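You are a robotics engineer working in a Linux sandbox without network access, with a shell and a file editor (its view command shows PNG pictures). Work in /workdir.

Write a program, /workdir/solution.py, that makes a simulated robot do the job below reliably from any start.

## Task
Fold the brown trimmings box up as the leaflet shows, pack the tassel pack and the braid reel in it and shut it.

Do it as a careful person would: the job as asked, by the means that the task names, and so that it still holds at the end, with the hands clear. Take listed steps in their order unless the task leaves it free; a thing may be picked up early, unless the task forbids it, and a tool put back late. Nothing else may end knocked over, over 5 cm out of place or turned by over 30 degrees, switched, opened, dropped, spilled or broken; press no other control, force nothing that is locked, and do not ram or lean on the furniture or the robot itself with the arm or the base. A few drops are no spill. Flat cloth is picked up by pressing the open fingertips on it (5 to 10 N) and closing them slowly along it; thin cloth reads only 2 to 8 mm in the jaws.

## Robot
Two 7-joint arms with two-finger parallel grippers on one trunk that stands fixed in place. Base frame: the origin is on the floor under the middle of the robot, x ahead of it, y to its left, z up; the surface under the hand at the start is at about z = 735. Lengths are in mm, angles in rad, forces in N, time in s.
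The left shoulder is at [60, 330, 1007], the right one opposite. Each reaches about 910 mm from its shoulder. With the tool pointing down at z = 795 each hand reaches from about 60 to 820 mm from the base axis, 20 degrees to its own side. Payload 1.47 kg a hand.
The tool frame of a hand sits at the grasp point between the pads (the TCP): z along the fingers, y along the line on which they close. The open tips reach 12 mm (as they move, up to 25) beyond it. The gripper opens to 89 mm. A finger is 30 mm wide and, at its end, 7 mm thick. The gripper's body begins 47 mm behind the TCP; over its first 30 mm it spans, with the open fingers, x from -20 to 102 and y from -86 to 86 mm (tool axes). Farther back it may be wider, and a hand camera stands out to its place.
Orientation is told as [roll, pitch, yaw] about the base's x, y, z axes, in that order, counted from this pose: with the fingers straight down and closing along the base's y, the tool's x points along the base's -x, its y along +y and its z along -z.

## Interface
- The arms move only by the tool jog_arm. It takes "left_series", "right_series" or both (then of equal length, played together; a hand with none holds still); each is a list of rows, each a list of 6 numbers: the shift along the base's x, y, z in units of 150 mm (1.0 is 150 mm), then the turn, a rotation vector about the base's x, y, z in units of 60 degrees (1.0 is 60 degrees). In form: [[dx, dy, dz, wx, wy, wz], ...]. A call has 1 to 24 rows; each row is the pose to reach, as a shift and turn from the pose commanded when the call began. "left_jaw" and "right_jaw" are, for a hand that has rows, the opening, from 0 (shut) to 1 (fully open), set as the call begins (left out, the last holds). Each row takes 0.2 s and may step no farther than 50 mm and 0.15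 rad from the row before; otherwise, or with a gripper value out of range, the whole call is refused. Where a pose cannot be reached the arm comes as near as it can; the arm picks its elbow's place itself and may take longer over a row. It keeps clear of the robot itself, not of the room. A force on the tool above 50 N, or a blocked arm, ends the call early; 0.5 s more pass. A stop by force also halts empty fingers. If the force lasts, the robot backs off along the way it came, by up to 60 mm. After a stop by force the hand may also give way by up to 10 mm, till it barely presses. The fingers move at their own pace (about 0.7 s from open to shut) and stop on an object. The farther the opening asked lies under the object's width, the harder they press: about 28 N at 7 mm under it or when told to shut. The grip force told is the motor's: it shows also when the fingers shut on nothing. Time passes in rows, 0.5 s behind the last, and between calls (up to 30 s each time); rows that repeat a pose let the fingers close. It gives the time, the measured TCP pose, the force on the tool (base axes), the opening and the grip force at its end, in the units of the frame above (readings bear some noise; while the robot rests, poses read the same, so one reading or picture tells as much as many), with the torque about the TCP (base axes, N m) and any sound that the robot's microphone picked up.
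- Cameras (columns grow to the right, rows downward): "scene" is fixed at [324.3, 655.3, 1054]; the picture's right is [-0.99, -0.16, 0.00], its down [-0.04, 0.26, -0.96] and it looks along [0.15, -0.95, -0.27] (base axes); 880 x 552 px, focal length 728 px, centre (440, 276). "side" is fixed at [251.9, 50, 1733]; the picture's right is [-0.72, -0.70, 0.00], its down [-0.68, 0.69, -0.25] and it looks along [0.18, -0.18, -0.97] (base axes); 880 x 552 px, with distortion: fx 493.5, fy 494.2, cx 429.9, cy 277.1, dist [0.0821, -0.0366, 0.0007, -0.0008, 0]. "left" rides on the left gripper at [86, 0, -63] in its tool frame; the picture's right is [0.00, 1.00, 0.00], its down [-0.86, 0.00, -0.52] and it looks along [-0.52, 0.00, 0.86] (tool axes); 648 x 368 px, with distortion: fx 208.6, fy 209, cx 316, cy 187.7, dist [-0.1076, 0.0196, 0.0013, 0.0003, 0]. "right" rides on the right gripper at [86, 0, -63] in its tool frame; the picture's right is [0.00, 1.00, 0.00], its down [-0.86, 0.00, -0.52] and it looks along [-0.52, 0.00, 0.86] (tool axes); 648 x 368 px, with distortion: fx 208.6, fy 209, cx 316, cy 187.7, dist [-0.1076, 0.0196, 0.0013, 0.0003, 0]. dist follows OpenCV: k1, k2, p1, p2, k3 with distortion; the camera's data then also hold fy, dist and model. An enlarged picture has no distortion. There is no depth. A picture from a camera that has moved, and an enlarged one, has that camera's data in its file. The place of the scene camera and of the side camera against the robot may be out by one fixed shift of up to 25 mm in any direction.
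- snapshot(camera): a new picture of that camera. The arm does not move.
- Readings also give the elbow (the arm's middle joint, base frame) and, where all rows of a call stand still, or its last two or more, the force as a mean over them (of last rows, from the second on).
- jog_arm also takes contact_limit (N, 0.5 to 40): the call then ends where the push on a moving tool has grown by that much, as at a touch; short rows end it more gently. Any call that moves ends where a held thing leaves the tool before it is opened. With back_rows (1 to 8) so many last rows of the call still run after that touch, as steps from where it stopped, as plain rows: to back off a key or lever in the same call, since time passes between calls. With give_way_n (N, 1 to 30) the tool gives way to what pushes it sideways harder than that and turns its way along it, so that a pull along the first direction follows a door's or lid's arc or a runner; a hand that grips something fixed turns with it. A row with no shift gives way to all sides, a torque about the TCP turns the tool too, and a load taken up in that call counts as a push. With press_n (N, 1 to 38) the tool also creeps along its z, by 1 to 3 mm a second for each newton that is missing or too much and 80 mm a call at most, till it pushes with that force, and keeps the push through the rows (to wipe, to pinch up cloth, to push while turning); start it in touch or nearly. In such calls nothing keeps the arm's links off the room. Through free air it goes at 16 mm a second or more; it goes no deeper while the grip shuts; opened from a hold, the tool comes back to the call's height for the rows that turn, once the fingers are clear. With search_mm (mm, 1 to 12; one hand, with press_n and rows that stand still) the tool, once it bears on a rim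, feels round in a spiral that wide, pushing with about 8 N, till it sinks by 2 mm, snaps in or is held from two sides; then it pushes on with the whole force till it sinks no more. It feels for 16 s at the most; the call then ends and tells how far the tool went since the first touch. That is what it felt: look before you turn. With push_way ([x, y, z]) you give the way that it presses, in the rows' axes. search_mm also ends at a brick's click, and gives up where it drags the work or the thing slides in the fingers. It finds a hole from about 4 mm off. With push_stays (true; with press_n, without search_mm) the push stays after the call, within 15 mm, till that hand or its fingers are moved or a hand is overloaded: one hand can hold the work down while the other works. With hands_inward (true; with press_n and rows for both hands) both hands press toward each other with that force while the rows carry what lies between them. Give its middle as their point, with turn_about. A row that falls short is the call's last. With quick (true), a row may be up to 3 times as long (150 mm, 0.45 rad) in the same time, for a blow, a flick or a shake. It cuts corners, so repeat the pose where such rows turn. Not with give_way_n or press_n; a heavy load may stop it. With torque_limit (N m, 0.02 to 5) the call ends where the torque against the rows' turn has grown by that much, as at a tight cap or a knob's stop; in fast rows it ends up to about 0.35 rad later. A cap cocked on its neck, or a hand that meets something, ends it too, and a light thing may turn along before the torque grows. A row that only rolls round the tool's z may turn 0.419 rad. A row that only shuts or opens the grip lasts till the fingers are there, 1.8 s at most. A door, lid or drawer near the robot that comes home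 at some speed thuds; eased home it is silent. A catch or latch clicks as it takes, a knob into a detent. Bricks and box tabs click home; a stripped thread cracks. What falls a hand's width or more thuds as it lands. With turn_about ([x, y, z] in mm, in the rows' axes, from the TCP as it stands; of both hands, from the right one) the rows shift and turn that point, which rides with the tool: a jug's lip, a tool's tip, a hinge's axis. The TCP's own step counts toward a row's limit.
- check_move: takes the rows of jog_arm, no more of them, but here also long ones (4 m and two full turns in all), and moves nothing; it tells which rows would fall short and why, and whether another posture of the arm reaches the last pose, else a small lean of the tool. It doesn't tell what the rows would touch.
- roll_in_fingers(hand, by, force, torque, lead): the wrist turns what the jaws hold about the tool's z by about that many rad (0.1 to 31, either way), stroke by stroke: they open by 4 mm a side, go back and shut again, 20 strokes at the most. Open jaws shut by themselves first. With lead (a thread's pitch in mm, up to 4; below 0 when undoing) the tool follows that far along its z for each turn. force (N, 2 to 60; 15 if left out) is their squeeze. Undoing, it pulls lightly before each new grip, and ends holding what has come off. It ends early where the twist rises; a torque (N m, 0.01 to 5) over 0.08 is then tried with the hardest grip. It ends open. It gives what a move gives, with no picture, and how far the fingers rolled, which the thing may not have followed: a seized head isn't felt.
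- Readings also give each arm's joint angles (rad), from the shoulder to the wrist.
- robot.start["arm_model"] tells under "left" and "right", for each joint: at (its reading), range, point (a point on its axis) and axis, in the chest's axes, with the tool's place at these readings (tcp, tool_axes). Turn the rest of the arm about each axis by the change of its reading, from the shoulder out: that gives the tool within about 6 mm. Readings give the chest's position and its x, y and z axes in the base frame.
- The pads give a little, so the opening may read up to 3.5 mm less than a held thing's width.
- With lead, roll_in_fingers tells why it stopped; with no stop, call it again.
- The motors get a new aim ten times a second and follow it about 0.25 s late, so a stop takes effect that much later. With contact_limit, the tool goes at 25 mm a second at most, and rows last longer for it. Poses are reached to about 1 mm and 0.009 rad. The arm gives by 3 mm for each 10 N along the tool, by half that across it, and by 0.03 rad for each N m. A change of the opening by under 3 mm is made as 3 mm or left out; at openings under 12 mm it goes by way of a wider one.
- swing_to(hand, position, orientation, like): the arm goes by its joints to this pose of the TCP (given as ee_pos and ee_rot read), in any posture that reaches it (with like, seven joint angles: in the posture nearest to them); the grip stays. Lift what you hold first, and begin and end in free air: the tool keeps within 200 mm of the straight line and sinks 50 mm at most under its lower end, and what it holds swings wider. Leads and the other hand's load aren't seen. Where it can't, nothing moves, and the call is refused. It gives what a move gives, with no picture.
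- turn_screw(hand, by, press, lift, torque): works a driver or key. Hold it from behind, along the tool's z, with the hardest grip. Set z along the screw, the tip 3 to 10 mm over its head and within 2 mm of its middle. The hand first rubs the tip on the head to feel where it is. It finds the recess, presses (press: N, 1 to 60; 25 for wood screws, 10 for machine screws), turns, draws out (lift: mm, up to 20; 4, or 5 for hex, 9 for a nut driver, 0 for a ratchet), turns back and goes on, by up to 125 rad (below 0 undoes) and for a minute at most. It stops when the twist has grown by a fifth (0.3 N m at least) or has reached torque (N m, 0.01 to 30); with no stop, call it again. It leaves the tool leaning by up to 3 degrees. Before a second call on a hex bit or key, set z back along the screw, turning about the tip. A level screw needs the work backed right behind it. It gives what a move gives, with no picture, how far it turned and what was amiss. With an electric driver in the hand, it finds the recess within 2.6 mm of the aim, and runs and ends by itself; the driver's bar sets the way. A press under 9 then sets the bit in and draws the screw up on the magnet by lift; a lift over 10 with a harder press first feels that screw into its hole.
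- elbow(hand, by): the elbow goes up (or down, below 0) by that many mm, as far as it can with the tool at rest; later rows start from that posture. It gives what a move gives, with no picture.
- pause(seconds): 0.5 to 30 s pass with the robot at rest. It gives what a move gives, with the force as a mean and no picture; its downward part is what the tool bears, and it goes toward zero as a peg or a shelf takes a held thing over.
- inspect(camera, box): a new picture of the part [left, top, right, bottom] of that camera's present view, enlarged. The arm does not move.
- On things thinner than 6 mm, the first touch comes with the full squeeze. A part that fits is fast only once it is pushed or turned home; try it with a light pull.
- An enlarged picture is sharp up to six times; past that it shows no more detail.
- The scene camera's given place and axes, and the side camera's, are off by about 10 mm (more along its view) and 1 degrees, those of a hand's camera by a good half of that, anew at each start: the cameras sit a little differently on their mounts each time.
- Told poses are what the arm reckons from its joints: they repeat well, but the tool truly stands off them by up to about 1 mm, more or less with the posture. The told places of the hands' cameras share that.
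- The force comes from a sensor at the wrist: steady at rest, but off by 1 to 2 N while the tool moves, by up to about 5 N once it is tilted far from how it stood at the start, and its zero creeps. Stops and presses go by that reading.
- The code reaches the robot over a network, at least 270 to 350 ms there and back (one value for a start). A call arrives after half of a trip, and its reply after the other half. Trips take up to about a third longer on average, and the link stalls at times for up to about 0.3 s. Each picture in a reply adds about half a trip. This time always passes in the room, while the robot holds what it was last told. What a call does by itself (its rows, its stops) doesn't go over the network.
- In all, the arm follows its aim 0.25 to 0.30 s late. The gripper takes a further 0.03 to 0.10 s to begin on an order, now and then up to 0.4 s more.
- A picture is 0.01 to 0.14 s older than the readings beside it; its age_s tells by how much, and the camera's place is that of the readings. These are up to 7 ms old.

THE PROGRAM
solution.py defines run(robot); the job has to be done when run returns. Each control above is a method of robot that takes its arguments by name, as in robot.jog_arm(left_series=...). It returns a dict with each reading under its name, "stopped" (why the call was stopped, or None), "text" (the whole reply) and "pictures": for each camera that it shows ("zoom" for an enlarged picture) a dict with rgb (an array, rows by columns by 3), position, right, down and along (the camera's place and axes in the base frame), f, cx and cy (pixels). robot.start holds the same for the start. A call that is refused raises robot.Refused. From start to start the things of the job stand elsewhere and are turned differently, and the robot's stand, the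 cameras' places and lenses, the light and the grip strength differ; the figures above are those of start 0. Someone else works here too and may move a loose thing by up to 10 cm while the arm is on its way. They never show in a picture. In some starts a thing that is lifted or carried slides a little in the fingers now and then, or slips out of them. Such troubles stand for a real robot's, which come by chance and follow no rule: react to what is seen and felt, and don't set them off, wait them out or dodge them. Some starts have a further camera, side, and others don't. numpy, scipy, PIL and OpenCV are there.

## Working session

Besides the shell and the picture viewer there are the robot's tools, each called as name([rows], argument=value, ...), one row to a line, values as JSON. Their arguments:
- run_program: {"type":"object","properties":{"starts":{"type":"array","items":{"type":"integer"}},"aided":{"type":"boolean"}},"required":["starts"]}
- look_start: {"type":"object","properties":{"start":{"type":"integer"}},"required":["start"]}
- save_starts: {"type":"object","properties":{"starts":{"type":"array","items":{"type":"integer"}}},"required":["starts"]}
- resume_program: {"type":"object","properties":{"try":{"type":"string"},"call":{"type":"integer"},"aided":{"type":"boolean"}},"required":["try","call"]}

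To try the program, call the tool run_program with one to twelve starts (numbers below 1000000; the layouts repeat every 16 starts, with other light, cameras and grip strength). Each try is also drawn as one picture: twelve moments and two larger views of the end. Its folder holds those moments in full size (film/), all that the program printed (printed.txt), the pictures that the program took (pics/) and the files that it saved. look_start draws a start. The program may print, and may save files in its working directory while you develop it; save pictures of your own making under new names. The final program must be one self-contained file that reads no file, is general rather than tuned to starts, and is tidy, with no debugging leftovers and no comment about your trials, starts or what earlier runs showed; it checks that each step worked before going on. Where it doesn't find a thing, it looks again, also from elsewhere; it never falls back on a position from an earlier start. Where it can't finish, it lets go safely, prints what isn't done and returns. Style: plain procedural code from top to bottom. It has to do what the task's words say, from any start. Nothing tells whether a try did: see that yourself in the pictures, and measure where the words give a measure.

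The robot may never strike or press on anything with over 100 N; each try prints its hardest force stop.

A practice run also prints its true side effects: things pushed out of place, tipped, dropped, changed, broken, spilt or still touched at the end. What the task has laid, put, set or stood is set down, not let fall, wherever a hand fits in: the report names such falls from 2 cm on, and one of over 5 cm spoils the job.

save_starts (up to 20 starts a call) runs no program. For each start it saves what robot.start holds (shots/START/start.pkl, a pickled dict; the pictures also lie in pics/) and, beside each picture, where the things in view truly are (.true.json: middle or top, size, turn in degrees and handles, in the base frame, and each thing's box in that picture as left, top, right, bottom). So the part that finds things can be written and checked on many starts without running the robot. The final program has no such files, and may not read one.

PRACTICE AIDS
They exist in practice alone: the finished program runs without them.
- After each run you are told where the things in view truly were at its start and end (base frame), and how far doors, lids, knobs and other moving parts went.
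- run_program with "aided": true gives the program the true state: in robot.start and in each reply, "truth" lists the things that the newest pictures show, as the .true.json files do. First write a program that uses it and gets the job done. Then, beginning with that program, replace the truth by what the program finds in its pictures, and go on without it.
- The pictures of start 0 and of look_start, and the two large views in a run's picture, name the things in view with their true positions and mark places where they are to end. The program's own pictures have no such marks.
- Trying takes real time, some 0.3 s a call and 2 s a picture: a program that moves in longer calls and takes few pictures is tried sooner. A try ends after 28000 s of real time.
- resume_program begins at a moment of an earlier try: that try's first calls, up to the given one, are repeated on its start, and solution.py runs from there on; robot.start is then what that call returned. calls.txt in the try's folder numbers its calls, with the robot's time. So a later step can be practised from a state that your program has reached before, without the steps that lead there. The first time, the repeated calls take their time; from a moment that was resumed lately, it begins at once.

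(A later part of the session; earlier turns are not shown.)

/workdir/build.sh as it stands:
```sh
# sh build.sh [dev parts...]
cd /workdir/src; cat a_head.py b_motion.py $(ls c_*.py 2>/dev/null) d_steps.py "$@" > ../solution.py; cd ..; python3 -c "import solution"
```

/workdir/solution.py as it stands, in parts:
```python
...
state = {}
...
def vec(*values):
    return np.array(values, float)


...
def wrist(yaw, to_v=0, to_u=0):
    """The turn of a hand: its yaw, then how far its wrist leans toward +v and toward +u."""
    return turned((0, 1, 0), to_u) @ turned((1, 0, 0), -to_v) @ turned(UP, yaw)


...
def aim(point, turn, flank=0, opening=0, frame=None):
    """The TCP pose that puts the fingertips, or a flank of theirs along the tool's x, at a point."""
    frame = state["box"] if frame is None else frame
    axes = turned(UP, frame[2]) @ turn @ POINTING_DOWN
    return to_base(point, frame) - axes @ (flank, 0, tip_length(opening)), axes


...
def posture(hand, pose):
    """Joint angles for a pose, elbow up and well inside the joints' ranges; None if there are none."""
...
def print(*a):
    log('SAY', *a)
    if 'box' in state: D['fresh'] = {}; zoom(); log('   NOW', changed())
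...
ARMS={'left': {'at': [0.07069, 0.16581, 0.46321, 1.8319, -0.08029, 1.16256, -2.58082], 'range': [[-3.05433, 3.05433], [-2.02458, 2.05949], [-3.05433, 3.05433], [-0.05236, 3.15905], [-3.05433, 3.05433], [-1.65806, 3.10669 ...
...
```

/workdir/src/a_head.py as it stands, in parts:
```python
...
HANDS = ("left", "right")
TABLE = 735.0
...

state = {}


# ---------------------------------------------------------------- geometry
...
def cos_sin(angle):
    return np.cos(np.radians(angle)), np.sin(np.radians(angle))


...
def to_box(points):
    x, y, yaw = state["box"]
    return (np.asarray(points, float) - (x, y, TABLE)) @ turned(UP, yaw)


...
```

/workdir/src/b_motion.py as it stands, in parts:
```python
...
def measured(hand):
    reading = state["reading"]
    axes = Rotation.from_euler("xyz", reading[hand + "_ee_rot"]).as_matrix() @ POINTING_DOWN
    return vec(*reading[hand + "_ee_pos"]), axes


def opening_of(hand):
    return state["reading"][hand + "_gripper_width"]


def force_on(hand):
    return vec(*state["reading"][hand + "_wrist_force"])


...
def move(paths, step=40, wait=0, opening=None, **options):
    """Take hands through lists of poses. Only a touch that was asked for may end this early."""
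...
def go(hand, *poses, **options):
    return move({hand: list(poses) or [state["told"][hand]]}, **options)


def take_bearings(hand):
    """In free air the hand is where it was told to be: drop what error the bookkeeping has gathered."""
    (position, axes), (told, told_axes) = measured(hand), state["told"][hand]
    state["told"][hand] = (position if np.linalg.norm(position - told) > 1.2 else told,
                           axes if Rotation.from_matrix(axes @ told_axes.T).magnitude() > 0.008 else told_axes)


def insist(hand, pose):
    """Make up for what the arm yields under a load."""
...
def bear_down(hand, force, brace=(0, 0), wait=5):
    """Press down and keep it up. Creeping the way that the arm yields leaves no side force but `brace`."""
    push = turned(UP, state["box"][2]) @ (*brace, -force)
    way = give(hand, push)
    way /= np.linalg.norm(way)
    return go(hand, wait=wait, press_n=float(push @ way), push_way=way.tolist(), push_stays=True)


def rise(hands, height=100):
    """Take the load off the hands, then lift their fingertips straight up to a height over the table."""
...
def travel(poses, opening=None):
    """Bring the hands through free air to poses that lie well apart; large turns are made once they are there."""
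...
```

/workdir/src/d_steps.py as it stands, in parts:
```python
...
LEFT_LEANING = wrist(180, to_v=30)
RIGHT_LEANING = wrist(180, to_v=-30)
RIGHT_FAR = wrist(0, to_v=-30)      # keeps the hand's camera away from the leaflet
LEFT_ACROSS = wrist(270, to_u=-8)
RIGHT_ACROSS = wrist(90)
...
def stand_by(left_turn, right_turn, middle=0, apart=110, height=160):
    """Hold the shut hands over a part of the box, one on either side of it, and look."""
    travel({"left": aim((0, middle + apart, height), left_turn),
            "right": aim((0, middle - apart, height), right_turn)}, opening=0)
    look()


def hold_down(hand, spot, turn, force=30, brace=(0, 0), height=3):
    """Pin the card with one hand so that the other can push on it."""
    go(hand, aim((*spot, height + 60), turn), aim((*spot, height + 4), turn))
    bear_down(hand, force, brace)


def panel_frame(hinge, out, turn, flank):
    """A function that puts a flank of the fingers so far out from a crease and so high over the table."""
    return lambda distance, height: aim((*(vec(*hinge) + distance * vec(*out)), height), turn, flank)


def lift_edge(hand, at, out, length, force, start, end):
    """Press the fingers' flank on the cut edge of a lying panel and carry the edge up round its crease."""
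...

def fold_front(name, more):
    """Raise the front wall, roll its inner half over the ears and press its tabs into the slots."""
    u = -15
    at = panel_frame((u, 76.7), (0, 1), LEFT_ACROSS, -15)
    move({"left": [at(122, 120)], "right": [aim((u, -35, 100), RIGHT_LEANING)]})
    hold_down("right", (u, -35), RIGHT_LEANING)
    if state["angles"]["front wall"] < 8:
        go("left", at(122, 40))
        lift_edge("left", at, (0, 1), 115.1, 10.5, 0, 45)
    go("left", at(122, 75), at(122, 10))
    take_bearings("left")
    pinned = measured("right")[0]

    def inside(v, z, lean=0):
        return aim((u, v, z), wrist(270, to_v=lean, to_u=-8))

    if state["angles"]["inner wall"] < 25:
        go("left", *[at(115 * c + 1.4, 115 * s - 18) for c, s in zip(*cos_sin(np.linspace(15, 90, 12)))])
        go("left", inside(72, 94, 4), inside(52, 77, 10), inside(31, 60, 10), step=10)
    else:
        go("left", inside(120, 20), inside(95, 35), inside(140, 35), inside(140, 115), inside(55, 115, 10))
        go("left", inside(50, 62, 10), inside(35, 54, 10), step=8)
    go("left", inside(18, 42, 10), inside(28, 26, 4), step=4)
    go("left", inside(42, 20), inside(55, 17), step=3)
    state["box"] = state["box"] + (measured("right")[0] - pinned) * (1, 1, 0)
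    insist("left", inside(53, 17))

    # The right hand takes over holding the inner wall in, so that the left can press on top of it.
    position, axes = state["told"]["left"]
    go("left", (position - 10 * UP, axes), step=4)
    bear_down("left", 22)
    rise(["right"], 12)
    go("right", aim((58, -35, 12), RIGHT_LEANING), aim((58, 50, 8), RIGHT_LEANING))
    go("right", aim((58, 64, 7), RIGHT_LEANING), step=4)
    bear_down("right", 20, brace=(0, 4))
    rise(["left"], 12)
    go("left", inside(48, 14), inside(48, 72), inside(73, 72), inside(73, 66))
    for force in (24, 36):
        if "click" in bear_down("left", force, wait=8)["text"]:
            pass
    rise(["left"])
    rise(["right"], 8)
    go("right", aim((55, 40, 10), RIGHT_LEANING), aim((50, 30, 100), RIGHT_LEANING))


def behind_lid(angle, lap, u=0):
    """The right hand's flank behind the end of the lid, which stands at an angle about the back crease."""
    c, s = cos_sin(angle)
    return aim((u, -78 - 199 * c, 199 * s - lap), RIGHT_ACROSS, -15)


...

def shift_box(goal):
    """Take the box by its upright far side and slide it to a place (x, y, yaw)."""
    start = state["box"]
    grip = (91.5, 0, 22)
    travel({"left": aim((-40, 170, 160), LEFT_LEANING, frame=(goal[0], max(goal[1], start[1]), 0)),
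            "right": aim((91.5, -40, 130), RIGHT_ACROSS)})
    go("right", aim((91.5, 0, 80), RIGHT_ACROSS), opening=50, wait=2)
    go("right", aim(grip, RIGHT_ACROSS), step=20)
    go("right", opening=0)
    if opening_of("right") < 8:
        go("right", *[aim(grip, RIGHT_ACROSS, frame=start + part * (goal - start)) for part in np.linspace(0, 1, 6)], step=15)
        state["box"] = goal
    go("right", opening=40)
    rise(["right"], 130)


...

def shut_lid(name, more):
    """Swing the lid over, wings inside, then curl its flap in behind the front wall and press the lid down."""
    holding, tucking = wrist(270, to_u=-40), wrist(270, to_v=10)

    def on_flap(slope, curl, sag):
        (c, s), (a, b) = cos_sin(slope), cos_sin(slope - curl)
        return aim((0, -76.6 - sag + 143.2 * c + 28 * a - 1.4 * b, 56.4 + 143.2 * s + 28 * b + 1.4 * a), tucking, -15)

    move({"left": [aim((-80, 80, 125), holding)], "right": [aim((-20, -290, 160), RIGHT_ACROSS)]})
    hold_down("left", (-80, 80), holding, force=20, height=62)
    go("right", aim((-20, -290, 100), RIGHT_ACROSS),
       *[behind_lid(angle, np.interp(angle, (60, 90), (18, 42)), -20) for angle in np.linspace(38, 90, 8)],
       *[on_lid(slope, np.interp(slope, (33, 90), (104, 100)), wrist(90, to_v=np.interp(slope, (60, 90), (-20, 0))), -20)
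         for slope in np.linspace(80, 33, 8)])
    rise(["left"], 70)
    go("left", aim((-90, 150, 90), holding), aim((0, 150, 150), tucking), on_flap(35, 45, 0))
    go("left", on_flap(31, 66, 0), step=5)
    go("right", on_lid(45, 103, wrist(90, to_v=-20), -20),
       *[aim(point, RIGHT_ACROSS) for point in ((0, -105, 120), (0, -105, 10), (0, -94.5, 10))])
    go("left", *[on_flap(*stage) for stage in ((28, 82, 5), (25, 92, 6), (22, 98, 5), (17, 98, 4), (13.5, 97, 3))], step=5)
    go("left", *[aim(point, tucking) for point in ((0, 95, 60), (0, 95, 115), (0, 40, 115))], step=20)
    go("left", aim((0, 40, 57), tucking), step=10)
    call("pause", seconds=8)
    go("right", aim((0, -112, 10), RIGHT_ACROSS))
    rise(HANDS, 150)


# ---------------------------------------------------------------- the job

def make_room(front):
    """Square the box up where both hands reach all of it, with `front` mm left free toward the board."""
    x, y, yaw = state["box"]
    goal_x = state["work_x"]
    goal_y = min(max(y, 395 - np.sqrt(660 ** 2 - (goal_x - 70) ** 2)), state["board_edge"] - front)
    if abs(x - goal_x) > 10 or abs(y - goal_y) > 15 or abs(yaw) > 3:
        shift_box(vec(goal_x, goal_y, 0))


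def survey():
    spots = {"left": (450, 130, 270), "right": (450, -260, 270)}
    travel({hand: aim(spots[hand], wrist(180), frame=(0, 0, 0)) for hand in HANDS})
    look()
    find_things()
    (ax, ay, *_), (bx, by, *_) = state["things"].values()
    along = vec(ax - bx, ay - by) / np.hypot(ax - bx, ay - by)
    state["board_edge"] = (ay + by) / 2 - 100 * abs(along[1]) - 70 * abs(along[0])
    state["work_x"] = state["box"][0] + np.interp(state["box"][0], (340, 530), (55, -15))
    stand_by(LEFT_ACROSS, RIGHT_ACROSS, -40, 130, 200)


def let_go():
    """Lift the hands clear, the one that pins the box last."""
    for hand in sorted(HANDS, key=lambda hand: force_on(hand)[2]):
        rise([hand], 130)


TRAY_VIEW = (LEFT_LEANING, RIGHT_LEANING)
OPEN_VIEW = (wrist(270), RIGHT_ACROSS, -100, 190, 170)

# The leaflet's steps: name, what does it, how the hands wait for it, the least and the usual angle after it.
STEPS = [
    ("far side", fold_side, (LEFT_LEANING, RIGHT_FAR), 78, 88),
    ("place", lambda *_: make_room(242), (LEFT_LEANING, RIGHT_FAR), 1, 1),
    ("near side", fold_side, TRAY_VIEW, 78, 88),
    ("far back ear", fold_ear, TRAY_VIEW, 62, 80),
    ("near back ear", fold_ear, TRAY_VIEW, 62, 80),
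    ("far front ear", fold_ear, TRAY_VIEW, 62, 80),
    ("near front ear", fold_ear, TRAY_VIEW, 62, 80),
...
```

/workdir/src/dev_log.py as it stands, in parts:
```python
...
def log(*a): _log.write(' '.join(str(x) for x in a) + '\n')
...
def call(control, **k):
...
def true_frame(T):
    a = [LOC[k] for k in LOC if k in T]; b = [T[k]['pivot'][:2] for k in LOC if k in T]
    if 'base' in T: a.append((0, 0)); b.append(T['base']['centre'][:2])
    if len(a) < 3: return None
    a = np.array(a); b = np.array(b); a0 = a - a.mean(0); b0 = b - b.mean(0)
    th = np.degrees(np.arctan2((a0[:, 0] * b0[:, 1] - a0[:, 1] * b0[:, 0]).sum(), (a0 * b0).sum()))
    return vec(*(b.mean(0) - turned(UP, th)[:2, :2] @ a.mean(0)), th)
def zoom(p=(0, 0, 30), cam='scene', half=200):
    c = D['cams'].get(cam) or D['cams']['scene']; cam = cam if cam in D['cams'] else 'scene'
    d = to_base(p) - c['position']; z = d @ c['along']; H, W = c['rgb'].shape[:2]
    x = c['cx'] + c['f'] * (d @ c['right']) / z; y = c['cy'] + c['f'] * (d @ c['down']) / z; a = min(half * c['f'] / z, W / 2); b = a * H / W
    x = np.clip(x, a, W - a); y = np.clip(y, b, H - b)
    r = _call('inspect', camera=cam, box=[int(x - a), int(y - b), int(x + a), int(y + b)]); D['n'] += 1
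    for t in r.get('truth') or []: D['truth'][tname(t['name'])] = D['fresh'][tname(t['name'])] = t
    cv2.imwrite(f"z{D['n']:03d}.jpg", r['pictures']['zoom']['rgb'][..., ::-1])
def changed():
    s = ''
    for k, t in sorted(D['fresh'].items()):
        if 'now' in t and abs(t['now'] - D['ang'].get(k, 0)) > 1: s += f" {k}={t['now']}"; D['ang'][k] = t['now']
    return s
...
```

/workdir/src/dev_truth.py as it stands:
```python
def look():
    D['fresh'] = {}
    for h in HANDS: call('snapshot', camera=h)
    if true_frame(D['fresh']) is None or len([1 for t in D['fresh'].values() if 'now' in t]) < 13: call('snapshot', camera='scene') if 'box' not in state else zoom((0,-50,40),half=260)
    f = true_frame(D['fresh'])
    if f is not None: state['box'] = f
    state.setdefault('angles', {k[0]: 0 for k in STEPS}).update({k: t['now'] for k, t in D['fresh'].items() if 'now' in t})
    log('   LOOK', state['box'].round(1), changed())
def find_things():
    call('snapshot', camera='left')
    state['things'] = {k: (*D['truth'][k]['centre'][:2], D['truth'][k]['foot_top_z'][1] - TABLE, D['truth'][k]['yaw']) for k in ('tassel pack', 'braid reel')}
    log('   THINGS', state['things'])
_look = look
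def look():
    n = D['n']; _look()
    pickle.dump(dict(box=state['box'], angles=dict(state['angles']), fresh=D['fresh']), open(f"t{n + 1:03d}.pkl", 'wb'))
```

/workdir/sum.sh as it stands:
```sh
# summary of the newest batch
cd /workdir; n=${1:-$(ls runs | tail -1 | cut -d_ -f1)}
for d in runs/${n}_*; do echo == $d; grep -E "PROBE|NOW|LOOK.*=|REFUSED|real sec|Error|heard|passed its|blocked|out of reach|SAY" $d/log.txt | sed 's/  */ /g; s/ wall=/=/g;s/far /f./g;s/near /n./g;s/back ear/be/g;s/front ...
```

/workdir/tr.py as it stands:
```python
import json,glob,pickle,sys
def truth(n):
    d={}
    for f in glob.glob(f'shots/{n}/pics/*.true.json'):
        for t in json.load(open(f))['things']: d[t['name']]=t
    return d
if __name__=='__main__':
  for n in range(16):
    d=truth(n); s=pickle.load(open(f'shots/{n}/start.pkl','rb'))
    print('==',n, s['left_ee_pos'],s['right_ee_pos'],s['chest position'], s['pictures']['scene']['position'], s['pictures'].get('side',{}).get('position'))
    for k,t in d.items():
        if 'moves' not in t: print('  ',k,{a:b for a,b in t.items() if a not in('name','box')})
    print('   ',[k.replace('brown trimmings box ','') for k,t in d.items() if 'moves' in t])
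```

View /workdir/v/a.png

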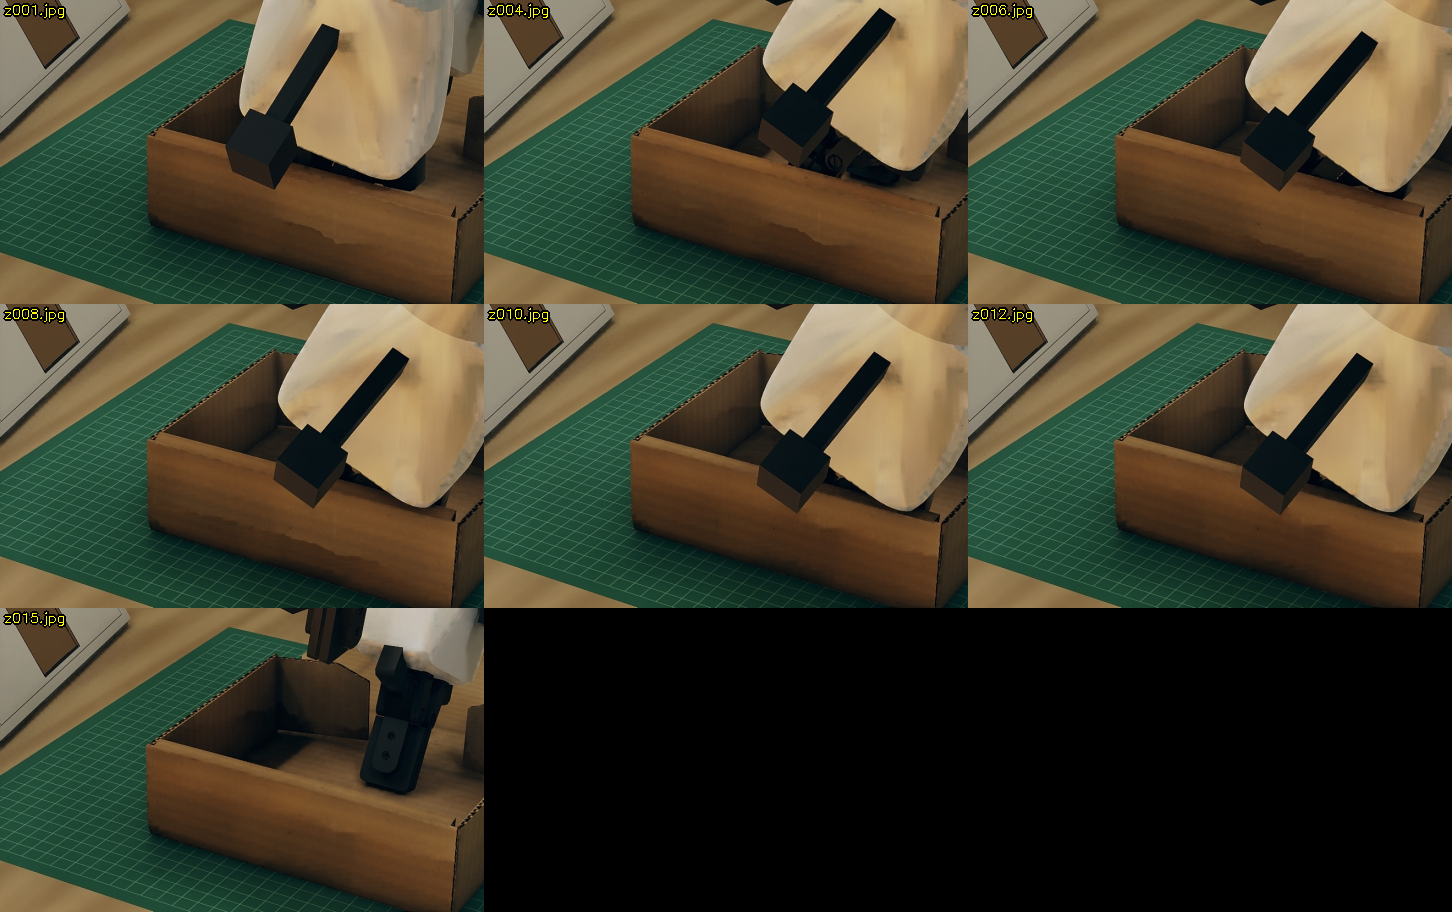

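```bash
cd /workdir && cat runs/019_start4/log.txt | cut -c1-300; grep -l heard runs/*/log.txt; grep -h "wall top" runs/02[0-5]*/log.txt | cut -c1-300 | head; cat runs/031_start8/printed.txt
```

```text
[1] 227s : L [-1.7,53.7,8.6] F[0.5,-4.6,1.5]  (R [-0,-34,3] F[-4,-3,29]) 
[2] 230s pin: L [-1.7,53.7,2.6] F[-7.3,3.4,25.3]  (R [-0,-34,3] F[-3,-3,28]) 
[3] 232s : R [-1.3,-34.9,87.7] F[-0.9,-1.1,0.9]  (L [-2,54,3] F[-7,4,26]) 
   check every row is in reach
   check every row is in reach
   check every row is in reach
   check right hand would fall short: row 1, 2, 3, 4 (row 1: joint 2, 7 at its end (1 is at the shoulder); short by 60.0 mm and 2.112 rad; another posture of the arm reaches the last pose)
   check every row is in reach
[9] 236s : R [-64.5,70.6,67.6] F[-2.2,-1,1.5]  (L [-1,53,3] F[-7,3,24]) 
   sync right [ 0.5 -1.4 -0.4]
      front wall=90.5 inner wall=120.2 left back ear=87.9 left side=87.9 right back ear=87.2 right front ear=90.0 right side=87.9 wall top=58.4 base=[423.0, -114.0, 736.0] -173.0 tilt 0
[12] 240s top: R [-64.5,70,64.2] F[-2,-2.6,7.9]  (L [-1,53,3] F[-7,3,24]) 
      front wall=90.5 inner wall=119.8 left back ear=87.9 left side=87.9 right back ear=87.2 right front ear=90.0 right side=87.9 wall top=58.8 base=[424.0, -114.0, 736.0] -173.0 tilt 0
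[15] 243s top: R [-64.3,70,63.7] F[-3.2,-4.6,16]  (L [-1,53,3] F[-8,4,26]) 
      front wall=90.3 inner wall=116.9 left back ear=87.9 left side=88.0 right back ear=87.2 right front ear=89.8 right side=88.0 wall top=61.9 base=[424.0, -114.0, 736.0] -173.0 tilt 0
[17] 245s top: R [-63.9,70.1,61.7] F[-4.6,-6.3,22.4]  (L [-1,53,3] F[-7,4,25]) 
      front wall=89.6 inner wall=100.4 left back ear=87.9 left side=88.7 right back ear=87.1 right front ear=89.6 right side=88.7 wall top=79.0 base=[424.0, -114.0, 737.0] -173.0 tilt 0
[19] 248s top: R [-63.8,70,60.9] F[-5.4,-7.4,30.6]  (L [-0,53,3] F[-7,3,25]) heard: click, click
      front wall=89.6 inner wall=97.4 left back ear=87.9 left side=88.8 right back ear=87.1 right front ear=89.6 right side=88.8 wall top=83.0 base=[424.0, -114.0, 737.0] -174.0 tilt 0
[21] 250s : R [-65,70.5,91.5] F[-2.9,-0.9,1.3]  (L [-0,53,2] F[-5,2,24]) 
   sync right [-1.2 -1.5  2.3]
[22] 252s : R [-124,11.1,91.7] F[-2,-1.4,1.1]  (L [0,53,2] F[-6,2,24]) 
      front wall=89.5 inner wall=96.4 left back ear=87.9 left side=88.9 right back ear=87.1 right front ear=89.6 right side=88.9 wall top=82.8 base=[424.0, -114.0, 736.0] -174.0 tilt 0
[24] 254s : L [-1,57.2,5.2] F[0.2,0.2,-0.5] 
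[25] 255s : L [-1.3,36.3,5.3] F[0.1,-0.4,-0.4] 
[26] 256s : L [-0.9,37.1,100.2] F[0.6,-0.1,-0.2] 
   sync left [ 0.9 -0.2 -0.8]
      front wall=89.5 inner wall=96.6 left back ear=87.8 left side=88.9 right back ear=87.1 right front ear=89.6 right side=88.9 wall top=82.6 base=[423.0, -109.0, 736.0] -173.0 tilt 0
[28] 259s : L [-1,198.9,139.7] F[-0.1,-0.5,-0.1] 
[29] 261s : R [0.3,-29,140.3] F[-1,-1,0.8] 
      front wall=89.5 inner wall=96.6 left back ear=87.8 left side=88.9 right back ear=87.1 right front ear=89.6 right side=88.9 wall top=82.6 base=[423.0, -109.0, 736.0] -173.0 tilt 0
runs/019_start4/log.txt
      front wall=89.5 inner wall=96.6 left back ear=87.8 left side=88.9 right back ear=87.1 right front ear=89.6 right side=88.9 wall top=82.6 base=[423.0, -109.0, 736.0] -173.0 tilt 0
      front wall=89.5 inner wall=96.6 left back ear=87.8 left side=88.9 right back ear=87.1 right side=88.9 wall top=82.6 base=[419.0, -108.0, 736.0] -176.0 tilt 0
      front wall=89.5 inner wall=96.6 left back ear=87.8 left side=88.9 right back ear=87.1 right side=88.9 wall top=82.6 base=[419.0, -108.0, 736.0] -176.0 tilt 0
      front wall=89.5 inner wall=96.7 left back ear=87.8 left side=88.8 right back ear=87.1 right side=88.8 wall top=82.5 base=[419.0, -108.0, 737.0] -176.0 tilt 0
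      front wall=89.5 inner wall=96.7 left back ear=87.8 left side=88.8 right back ear=87.1 right side=88.8 wall top=82.5 base=[419.0, -108.0, 737.0] -176.0 tilt 0
      front wall=89.5 inner wall=96.7 left back ear=87.8 left side=88.8 right back ear=87.1 right side=88.8 wall top=82.5 base=[419.0, -108.0, 737.0] -176.0 tilt 0
      front wall=89.5 inner wall=96.7 left back ear=87.8 left side=88.8 right back ear=87.1 right side=88.8 wall top=82.5 base=[419.0, -108.0, 737.0] -176.0 tilt 0
      front wall=89.5 inner wall=89.6 left back ear=87.6 left side=89.2 right back ear=86.8 right front ear=89.6 right side=89.2 wall top=89.7 base=[417.0, -79.0, 737.0] -176.0 tilt 0
      front wall=89.5 inner wall=89.6 left back ear=87.6 left side=89.2 right back ear=86.8 right front ear=89.6 right side=89.2 wall top=89.7 base=[417.0, -79.0, 737.0] -176.0 tilt 0
      front wall=89.5 inner wall=89.5 left back ear=87.6 left side=89.2 right back ear=86.8 right front ear=89.6 right side=89.2 wall top=89.7 base=[417.0, -78.0, 737.0] -176.0 tilt 0
```

```bash
cd /workdir && cat > k2.py <<'EOF'
from solution import *
import solution as S
state.update(arms=ARMS,chest=vec(0,0,1007))
for x,y in ((395,-150),(395,-90),(395,-200),(450,-140),(450,-200),(490,-120),(515,-100),(515,-170),(515,-200)):
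    state['box']=vec(x,y,0);s=''
    for lean in (-25,-8,0,25):
        q=posture('left',aim((0,54,10),wrist(270,to_u=lean)))
        s+=f' | {lean}: '+('None' if q is None else str(np.degrees(q[[2,3,6]]).round().astype(int)))
    print(x,y,s)
EOF
python3 k2.py; grep -h "THINGS\|LOOK" runs/029_start14/log.txt | head -8 | cut -c1-200; python3 - <<'EOF'
import sys;sys.path.insert(0,'/workdir')
from tr import truth
import numpy as np
for n in range(16):
    d=truth(n);a=np.array(d['tassel pack']['centre'][:2]);b=np.array(d['braid reel']['centre'][:2]);al=(a-b)/np.linalg.norm(a-b)
    e=(a[1]+b[1])/2-100*abs(al[1])-70*abs(al[0]);x0=d['brown trimmings box']['centre'][0];wx=x0+np.interp(x0,(340,530),(55,-15))
    print(n,round(e),round(wx),round(e-242),round(395-np.sqrt(660**2-(wx-70)**2)),d['trimmings board']['centre'],d['trimmings board']['yaw'],a,b,d['tassel pack']['yaw'])
EOF
```

```text
   LOOK [ 532.2 -237.     0.7] 
   THINGS {'tassel pack': (514.0, 132.0, 25.0, -14.0), 'braid reel': (482.0, 43.0, 26.0, -30.0)}
   LOOK [ 532.  -237.     0.7] 
   LOOK [ 532.1 -237.     0.7] 
   LOOK [ 530.9 -236.8    0.6]  far back ear=-12.8 far front ear=-12.8 far side=87.2
   LOOK [ 517.9 -272.3    0.1] 
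   LOOK [ 518.4 -272.    -0.2]  near back ear=-12.9 near front ear=-12.9 near side=87.0
   LOOK [ 518.2 -271.2    0. ]  far back ear=77.9 far side=84.4
0 37 486 -205 -117 [483.0, 150.0, 739.0] 59.0 [445. 173.] [526. 124.] 65.0
1 12 460 -230 -137 [461.0, 119.0, 739.0] -118.0 [501.  98.] [417. 143.] -112.0
2 92 489 -150 -115 [435.0, 189.0, 739.0] -107.0 [478. 175.] [387. 204.] -101.0
3 32 430 -210 -158 [375.0, 110.0, 739.0] 95.0 [330. 106.] [425. 114.] 101.0
4 128 424 -114 -162 [412.0, 245.0, 739.0] -159.0 [429. 203.] [394. 291.] -153.0
5 89 389 -153 -183 [382.0, 212.0, 739.0] -25.0 [401. 252.] [360. 166.] -19.0
6 108 439 -134 -152 [412.0, 215.0, 739.0] 118.0 [372. 194.] [456. 238.] 124.0
7 128 480 -114 -122 [426.0, 210.0, 739.0] -97.0 [471. 204.] [377. 216.] -91.0
8 124 408 -118 -172 [434.0, 235.0, 739.0] -122.0 [472. 211.] [391. 262.] -116.0
9 173 452 -69 -143 [479.0, 271.0, 739.0] -110.0 [522. 256.] [432. 288.] -104.0
10 148 444 -94 -149 [479.0, 269.0, 739.0] 22.0 [462. 311.] [497. 223.] 28.0
11 44 418 -198 -166 [476.0, 159.0, 739.0] 129.0 [440. 131.] [514. 191.] 135.0
12 139 490 -103 -114 [510.0, 259.0, 739.0] 149.0 [487. 220.] [536. 301.] 155.0
13 37 403 -205 -175 [361.0, 155.0, 739.0] 154.0 [342. 115.] [383. 200.] 160.0
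14 -30 517 -272 -91 [499.0, 90.0, 739.0] -20.0 [514. 132.] [482.  43.] -14.0
15 212 392 -30 -181 [426.0, 286.0, 739.0] 88.0 [381. 287.] [476. 284.] 94.0Traceback (most recent call last):
  File "/workdir/k2.py", line 9, in <module>
    print(x,y,s)
    ~~~~~^^^^^^^
  File "/workdir/solution.py", line 683, in print
    if 'box' in state: D['fresh'] = {}; zoom(); log('   NOW', changed())
                                        ~~~~^^
  File "/workdir/solution.py", line 660, in zoom
    c = D['cams'].get(cam) or D['cams']['scene']; cam = cam if cam in D['cams'] else 'scene'
        ~^^^^^^^^
KeyError: 'cams'
```

```bash
cd /workdir && sed -i 's/^import solution as S/from builtins import print/; s/(395,-200),(450,-140),(450,-200),(490,-120),(515,-100),(515,-170),(515,-200)/(403,-205),(450,-140),(460,-230),(490,-120),(486,-205),(517,-272)/' k2.py && python3 k2.py; sed -n '/fold_front/p' runs/029_start14/log.txt | cut -c1-200 | head -50
```

```text
395 -150  | -25: [  34  120 -158] | -8: [-17 117 143] | 0: [  0 111 142] | 25: [  0  88 124]
395 -90  | -25: [  17  131 -160] | -8: [  0 128 151] | 0: [  0 123 138] | 25: [  0 100 120]
403 -205  | -25: [  34  108 -161] | -8: [-17 104 144] | 0: [  0  98 145] | 25: [  0  71 129]
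450 -140  | -25: [-34 121 156] | -8: [  0 110 147] | 0: [  0 104 137] | 25: [  0  75 123]
460 -230  | -25: [-34 100 151] | -8: [  0  88 150] | 0: [  0  81 142] | 25: None
490 -120  | -25: [-34 119 147] | -8: [  0 107 142] | 0: [  0 100 133] | 25: [  0  67 121]
486 -205  | -25: [-34 102 147] | -8: [  0  90 147] | 0: [  0  81 138] | 25: None
517 -272  | -25: [-34  79 145] | -8: [  0  61 146] | 0: [  0  45 140] | 25: None
[126] 257s work/fold_front: L[-0.6,210.8,110.5] F[-1,0,0] R[-0.7,-35.5,99.7] F[-1,0,0] 
[127] 259s fold_front/hold_down: R[0.0,-34.3,7.1] F[0,0,0] 
[129] 262s work/fold_front: L[-0.4,210.1,41.4] F[-1,0,1] R[-0.7,-35.1,3.3] F[0,-2,27] 
[130] 264s fold_front/lift_edge: L[1.1,213.7,4.3] F[-1,0,0] R[-0.6,-35.1,3.3] F[0,-1,27] 
[132] 267s fold_front/lift_edge: L[1.9,206.5,0.4] F[-3,9,8] R[-0.6,-35.1,3.3] F[0,-2,26] 
[133] 269s fold_front/lift_edge: L[1.9,206.5,0.5] F[-1,10,3] R[-0.6,-35.1,3.3] F[0,-2,27] 
[134] 273s fold_front/lift_edge: L[0.2,166.0,82.9] F[-1,0,0] R[-0.7,-34.7,3.3] F[0,-2,27] 
[135] 275s work/fold_front: L[0.1,214.1,11.8] F[-1,0,0] R[-0.7,-34.6,3.3] F[0,-2,27] 
[136] 278s work/fold_front: L[-1.0,93.5,96.7] F[-1,0,0] R[-0.7,-34.6,3.3] F[0,-2,27] 
[137] 281s work/fold_front: L[-1.0,31.4,59.0] F[-1,0,0] R[-0.7,-34.6,3.3] F[0,-2,27] 
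[138] 284s work/fold_front: L[-0.8,19.0,41.1] F[-1,0,0] R[-0.7,-34.6,3.3] F[0,-2,27] 
[139] 286s work/fold_front: L[-0.2,28.1,24.9] F[-1,0,0] R[-0.7,-34.5,3.3] F[0,-2,27] 
[140] 289s work/fold_front: L[-0.6,57.1,11.2] F[-1,0,0] R[-0.7,-34.5,3.3] F[-1,-2,27] 
[141] 290s work/fold_front: L[-0.2,55.2,5.7] F[-1,0,0] R[-0.7,-34.5,3.3] F[0,-2,27] 
[142] 292s fold_front/bear_down: L[-1.0,56.1,2.9] F[-2,1,23] R[-0.7,-34.5,3.3] F[0,-2,26] 
[143] 295s fold_front/rise: L[-1.1,56.1,2.8] F[-2,2,25] R[-1.6,-34.1,108.2] F[0,0,0] 
[144] 298s work/fold_front: L[-1.0,56.0,2.9] F[-2,1,24] R[64.6,71.0,68.6] F[0,0,0] 
[145] 300s fold_front/press: L[-1.0,56.0,2.9] F[-1,1,24] R[70.9,69.4,33.3] F[3,1,13] 
[146] 303s fold_front/press: L[-1.1,56.0,2.9] F[-1,1,24] R[81.7,68.1,24.7] F[13,1,28] 
[147] 306s fold_front/rise: L[-1.2,55.9,2.9] F[-2,1,24] R[77.4,70.4,96.9] F[0,0,0] 
[148] 307s work/fold_front: L[-1.1,55.9,2.9] F[-4,3,26] R[64.4,-60.2,120.3] F[-1,0,0] 
[149] 310s fold_front/rise: L[-3.1,57.1,13.8] F[0,0,0] 
[150] 311s work/fold_front: L[-0.1,35.0,108.6] F[-1,0,-1] 
[179] 358s work/fold_front: L[-0.1,210.7,110.5] F[-1,0,0] R[-0.0,-35.6,99.8] F[0,0,0] 
[180] 360s fold_front/hold_down: R[-0.1,-35.6,6.9] F[0,0,0] 
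[182] 364s work/fold_front: L[0.4,211.7,40.1] F[-1,0,0] R[-0.2,-35.1,3.3] F[0,-1,25] 
[183] 365s fold_front/lift_edge: L[-0.6,212.3,4.2] F[-1,0,0] R[-0.2,-35.1,3.2] F[1,-1,25] 
[185] 369s fold_front/lift_edge: L[0.3,206.3,0.5] F[-5,10,8] R[-0.2,-35.2,3.3] F[1,-1,25] 
[186] 370s fold_front/lift_edge: L[0.3,206.2,0.6] F[-1,10,3] R[-0.2,-35.3,3.3] F[0,-1,25] 
[187] 374s fold_front/lift_edge: L[-1.3,166.6,82.5] F[0,3,0] R[-0.3,-34.5,3.3] F[0,-1,25] 
[188] 376s work/fold_front: L[-0.7,214.1,11.6] F[0,0,0] R[-0.3,-34.5,3.3] F[0,-1,25] 
[189] 379s work/fold_front: L[-0.4,93.1,96.8] F[-1,1,1] R[-0.3,-34.6,3.3] F[0,-1,25] 
[190] 382s work/fold_front: L[2.7,33.2,67.5] F[-2,7,9] R[-0.3,-34.6,3.3] F[0,-1,25] 
[191] 384s work/fold_front: L[5.9,17.5,62.2] F[-2,9,21] R[-0.4,-34.6,3.3] F[1,-1,24] 
[192] 387s work/fold_front: L[6.0,19.2,56.7] F[0,0,28] R[-0.4,-34.7,3.3] F[1,-1,25] 
[193] 389s work/fold_front: L[-0.5,52.3,15.7] F[0,-4,0] R[-0.4,-34.5,3.2] F[0,-1,26] 
[194] 390s work/fold_front: L[-0.1,51.4,11.4] F[-1,-3,2] R[-0.4,-34.5,3.2] F[0,-1,26] 
[195] 392s fold_front/bear_down: L[-1.8,52.2,2.8] F[-1,-4,21] R[-0.4,-34.4,3.3] F[0,-1,25] 
[196] 394s fold_front/rise: L[-1.7,52.3,2.7] F[-3,-2,25] R[-3.1,-34.2,108.9] F[0,0,0] 
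[197] 397s work/fold_front: L[-1.7,52.4,2.7] F[-3,-2,25] R[65.6,72.8,67.9] F[0,0,0] 
[198] 399s fold_front/press: L[-1.5,52.4,2.7] F[-2,-3,24] R[66.6,70.9,62.8] F[-5,-3,15] 
[199] 402s fold_front/press: L[-1.0,53.1,2.8] F[-2,-2,24] R[69.2,66.2,32.0] F[-13,-8,30] 
[200] 404s fold_front/rise: L[-1.0,53.2,2.8] F[-3,-2,24] R[66.1,68.7,97.9] F[0,0,0] 
[201] 405s work/fold_front: L[-1.0,53.2,2.8] F[-2,-1,24] R[65.2,-60.1,120.6] F[0,0,1] 
[202] 407s fold_front/rise: L[-3.7,56.0,10.4] F[-1,0,0] 
[203] 408s work/fold_front: L[-0.1,34.6,110.4] F[-1,0,0] 
```

```bash
cd /workdir && cp src/d_steps.py v/d_steps_030.py && python3 - <<'EOF'
s=open('src/d_steps.py').read()
a=s.index('def fold_front');b=s.index('def behind_lid')
s=s[:a]+'''def fold_front(name, more):
    """Raise the front wall, roll its inner half over the ears and press its tabs into the slots."""
    at = panel_frame((0, 76.7), (0, 1), LEFT_ACROSS, -15)

    def tip(v, z, to_v=0, to_u=-8):
        return aim((0, v, z), wrist(270, to_v, to_u))

    move({"left": [at(122, 120)], "right": [aim((0, -35, 100), RIGHT_LEANING)]})
    hold_down("right", (0, -35), RIGHT_LEANING)
    if state["angles"]["front wall"] < 8:
        go("left", at(122, 40))
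        lift_edge("left", at, (0, 1), 115.1, 10.5 + more / 4, 0, 45)
    pinned = measured("right")[0]
    if state["angles"]["inner wall"] < 30:
        go("left", at(122, 75), at(122, 10))
        take_bearings("left")
        go("left", *[at(115 * c + 1.4, 115 * s - 18) for c, s in zip(*cos_sin(np.linspace(15, 90, 12)))])
        go("left", tip(72, 94, 4), tip(52, 77, 10), tip(31, 60, 10), step=10)
    else:
        go("left", tip(160, 60))
        go("left", tip(110, 58), tip(50, 58, 10), tip(31, 52, 10), step=8)
    go("left", tip(18, 42, 10), tip(28, 26, 4), step=4)
    go("left", tip(42, 20), tip(55, 17), step=3)
    state["box"] = state["box"] + (measured("right")[0] - pinned) * (1, 1, 0)
    insist("left", tip(53, 17))

    # Leaning along the wall brings the gripper's body down on its top, while the fingers keep the inner half in.
    lean = -27 if posture("left", tip(30, 17, to_u=32)) is None else 27
    strain = state["told"]["left"][0] - tip(53, 17)[0]
    go("left", *[(position + strain, axes) for position, axes in (tip(53, 17, to_u=to_u) for to_u in np.linspace(-8, lean, 8))])
    heard = bear_down("left", 35, brace=(0, 6), wait=10)["text"]
    rise(["left"], 25)
    go("left", tip(45, 30, to_u=lean), tip(45, 75), tip(73, 75), tip(73, 62))
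    heard += bear_down("left", 34, wait=10)["text"]
    state["clicks"] += heard.count("click")
    rise(HANDS)


'''+s[b:]
a=s.index('def shift_box');b=s.index('def shut_lid')
s=s[:a]+'''def best_place():
    """Where the box should lie: square to the robot, in reach of both hands and clear of the board."""
    room = 100 if is_done("front wall") else 242
    reach = 395 - np.sqrt(660 ** 2 - (state["work_x"] - 70) ** 2)
    return vec(state["work_x"], min(max(state["box"][1], reach), state["board_edge"] - room), 0)


def shift_box(name, more):
    """Take the box by its upright far side and slide it to its best place."""
    start, goal = state["box"], best_place()
    grip = (91.5, 0, 22)
    travel({"left": aim((-40, 170, 160), LEFT_LEANING, frame=(goal[0], max(goal[1], start[1]), 0)),
            "right": aim((91.5, -40, 130), RIGHT_ACROSS)})
    go("right", aim((91.5, 0, 80), RIGHT_ACROSS), opening=50, wait=2)
    go("right", aim(grip, RIGHT_ACROSS), step=20)
    go("right", opening=0)
    try:
        if opening_of("right") > 8:
            raise RuntimeError("the fingers did not close on the side of the box")
        go("right", *[aim(grip, RIGHT_ACROSS, frame=frame) for frame in np.linspace(start, goal, 6)], step=15)
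        state["box"] = goal
    finally:
        go("right", opening=40)
    rise(["right"], 130)


# ---------------------------------------------------------------- packing and shutting

def over_thing(name, lift):
    """The left hand's pose so far above its grip on a thing."""
    x, y, top, heading = state["things"][name]
    width, height, place, yaw = THINGS[name]
    return aim((0, 0, top - height + 3 + lift), wrist(yaw), opening=width, frame=(x, y, heading))


def pick_up(name):
    width = THINGS[name][0]
    travel({"left": over_thing(name, 130)}, opening=89)
    for _ in range(4):
        if not find_thing(name):
            raise RuntimeError("it is not where it was seen")
        if np.linalg.norm(over_thing(name, 45)[0] - state["told"]["left"][0]) < 6:
            break
        go("left", over_thing(name, 45), opening=width + 28)
    else:
        raise RuntimeError("it does not lie still")
    go("left", over_thing(name, 28))
    go("left", over_thing(name, 0), contact_limit=6)
    if measured("left")[0][2] > over_thing(name, 7)[0][2]:
        raise RuntimeError("the fingers came down on something")
    go("left", opening=width - 8)
    if abs(opening_of("left") - width) > 4.5:
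        go("left", opening=89)
        raise RuntimeError("the fingers did not get hold of it")


def pack(name, more):
    """Pick a thing up with the left hand and set it down on the floor of the box."""
    width, height, place, yaw = THINGS[name]

    def over_place(lift):
        return aim((*place, lift), wrist(yaw), opening=width)

    pick_up(name)
    try:
        start, axes = over_thing(name, 25)
        end = over_place(78)[0]
        low = max(1 - 170 / np.linalg.norm(end - start), 0)
        near = start + low * (end - start) * (1, 1, 0)
        go("left", (start, axes), (near, axes), (vec(*near[:2], end[2]), axes), over_place(78), over_place(24), step=22)
        go("left", over_place(2), step=3, contact_limit=4)
    except RuntimeError:
        if abs(opening_of("left") - width) < 4.5:
            position, axes = state["told"]["left"]
            go("left", (vec(*position[:2], over_place(2)[0][2]), axes), contact_limit=4)
        raise
    finally:
        go("left", opening=width + 10)
    rise(["left"], 130)
    state["things"][name] = (*over_place(0)[0][:2], height + 3, state["box"][2])
    find_thing(name)


'''+s[b:]
a=s.index('# ---------------------------------------------------------------- the job')
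s=s[:a]+'''# ---------------------------------------------------------------- the job

def survey():
    spots = {"left": (450, 130, 270), "right": (450, -260, 270)}
    travel({hand: aim(spots[hand], wrist(180), frame=(0, 0, 0)) for hand in HANDS})
    look()
    for name in THINGS:
        find_thing(name)
    (ax, ay, *_), (bx, by, *_) = state["things"].values()
    along = vec(ax - bx, ay - by) / np.hypot(ax - bx, ay - by)
    state["board_edge"] = (ay + by) / 2 - 100 * abs(along[1]) - 70 * abs(along[0])
    state["work_x"] = state["box"][0] + np.interp(state["box"][0], (340, 530), (55, -15))
    stand_by(LEFT_ACROSS, RIGHT_ACROSS, -40, 130, 200)


def let_go():
    """Lift the hands clear, the one that pins the box last. One that is hemmed in follows the other."""
    first, second = sorted(HANDS, key=lambda hand: force_on(hand)[2])
    for hand in (first, second, first):
        try:
            rise([hand], 130)
        except (RuntimeError, state["robot"].Refused) as trouble:
            print(f"lifting the {hand} hand: {trouble}")


TRAY_VIEW = (LEFT_LEANING, RIGHT_LEANING)
OPEN_VIEW = (wrist(270), RIGHT_ACROSS, -100, 190, 170)

# The steps in the leaflet's order: what does each, how the hands wait for it, and the angles that it leaves.
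STEPS = {
    "far side": (fold_side, (LEFT_LEANING, RIGHT_FAR), {"far side": 87, "far back ear": -13, "far front ear": -13}),
    "placing": (shift_box, None, {}),
    "near side": (fold_side, TRAY_VIEW, {"near side": 87, "near back ear": -13, "near front ear": -13}),
    "far back ear": (fold_ear, TRAY_VIEW, {"far back ear": 78}),
    "near back ear": (fold_ear, TRAY_VIEW, {"near back ear": 78}),
    "far front ear": (fold_ear, TRAY_VIEW, {"far front ear": 78}),
    "near front ear": (fold_ear, TRAY_VIEW, {"near front ear": 78}),
    "front wall": (fold_front, (LEFT_ACROSS, RIGHT_LEANING),
                   {"front wall": 90, "wall top": 88, "inner wall": 91, "far front ear": 90, "near front ear": 90,
                    "far side": 89, "near side": 89}),
    "near wing": (fold_wing, (*TRAY_VIEW, -180), {"near wing": 92}),
    "far wing": (fold_wing, (LEFT_LEANING, RIGHT_FAR, -180), {"far wing": 92}),
    "flap": (fold_flap, (LEFT_LEANING, RIGHT_ACROSS, -180), {"flap": 57}),
    "back wall": (fold_back, OPEN_VIEW, {"back wall": 37}),
    "tassel pack": (pack, OPEN_VIEW, {}),
    "braid reel": (pack, OPEN_VIEW, {}),
    "lid": (shut_lid, OPEN_VIEW, {"back wall": 88, "lid": 93, "flap": 86, "far back ear": 88, "near back ear": 88}),
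}


def is_done(name):
    angles = state["angles"]
    if name == "placing":
        return all(abs(state["box"] - best_place()) < (15, 20, 4))
    if name in THINGS:
        u, v, _ = to_box((*state["things"][name][:2], TABLE))
        return abs(u) < 65 and abs(v) < 55
    if name == "front wall":
        return angles[name] > 80 and state["clicks"] >= 2
    return angles[name] > STEPS[name][2][name] - 15


def next_step():
    return None if is_done("lid") else next(name for name in STEPS if not is_done(name))


def work():
    tries = dict.fromkeys(STEPS, 0)
    name, view = next_step(), TRAY_VIEW
    for _ in range(60):
        try:
            view = name and STEPS[name][1] or view
            stand_by(*view)
            expected, name = name, next_step()
            if name is None or tries[name] >= (6 if name == "placing" else 3):
                return
            if name == expected or STEPS[name][1] in (None, view):
                tries[name] += 1
                STEPS[name][0](name, 4 * (tries[name] - 1))
                state["angles"].update(STEPS[name][2])
                name = next_step()
        except (RuntimeError, state["robot"].Refused) as trouble:
            print(f"{name}: {trouble}")
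            let_go()


def run(robot):
    state.update(robot=robot, reading=robot.start, arms=robot.start["arm_model"], chest=vec(*robot.start["chest position"]))
    state.update(told={hand: measured(hand) for hand in HANDS}, things={}, clicks=0)
    survey()
    work()
'''
s=s.replace("STEPS[name][1] in (None, view)","STEPS[name][1] is None or STEPS[name][1] is view")
open('src/d_steps.py','w').write(s)
s=open('src/a_head.py').read()
s=s.replace('''
state = {}
''','''
# The width at which each thing is gripped, its height, its place in the box and the yaw of the hand.
THINGS = {"tassel pack": (45, 16, (0, -33), 180), "braid reel": (56, 17, (0, 27), 270)}

state = {}
''')
open('src/a_head.py','w').write(s)
open('src/dev_truth.py','w').write('''def look():
    n = D['n']; D['fresh'] = {}
    for h in HANDS: call('snapshot', camera=h)
    if true_frame(D['fresh']) is None or len([1 for t in D['fresh'].values() if 'now' in t]) < 13: call('snapshot', camera='scene') if 'box' not in state else zoom((0,-50,40),half=260)
    f = true_frame(D['fresh'])
    if f is not None: state['box'] = f
    state.setdefault('angles', {k: 0 for k in list(STEPS) + ['inner wall']}).update({k: t['now'] for k, t in D['fresh'].items() if 'now' in t})
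    log('   LOOK', state['box'].round(1), changed())
    pickle.dump(dict(box=state['box'], angles=dict(state['angles']), fresh=D['fresh']), open(f"t{n + 1:03d}.pkl", 'wb'))
def find_thing(k):
    call('snapshot', camera='left'); t = D['truth'][k]
    state['things'][k] = (*t['centre'][:2], t['foot_top_z'][1] - TABLE, (t['yaw'] + 80) % 180 - 80 if 'tassel' in k else 0)
    log('   THING', k, state['things'][k]); return True
''')
EOF
sh build.sh dev_log.py dev_truth.py; sed -i 's/PROBE|/THING|PROBE|/' sum.sh
```

```text
(no output)
```

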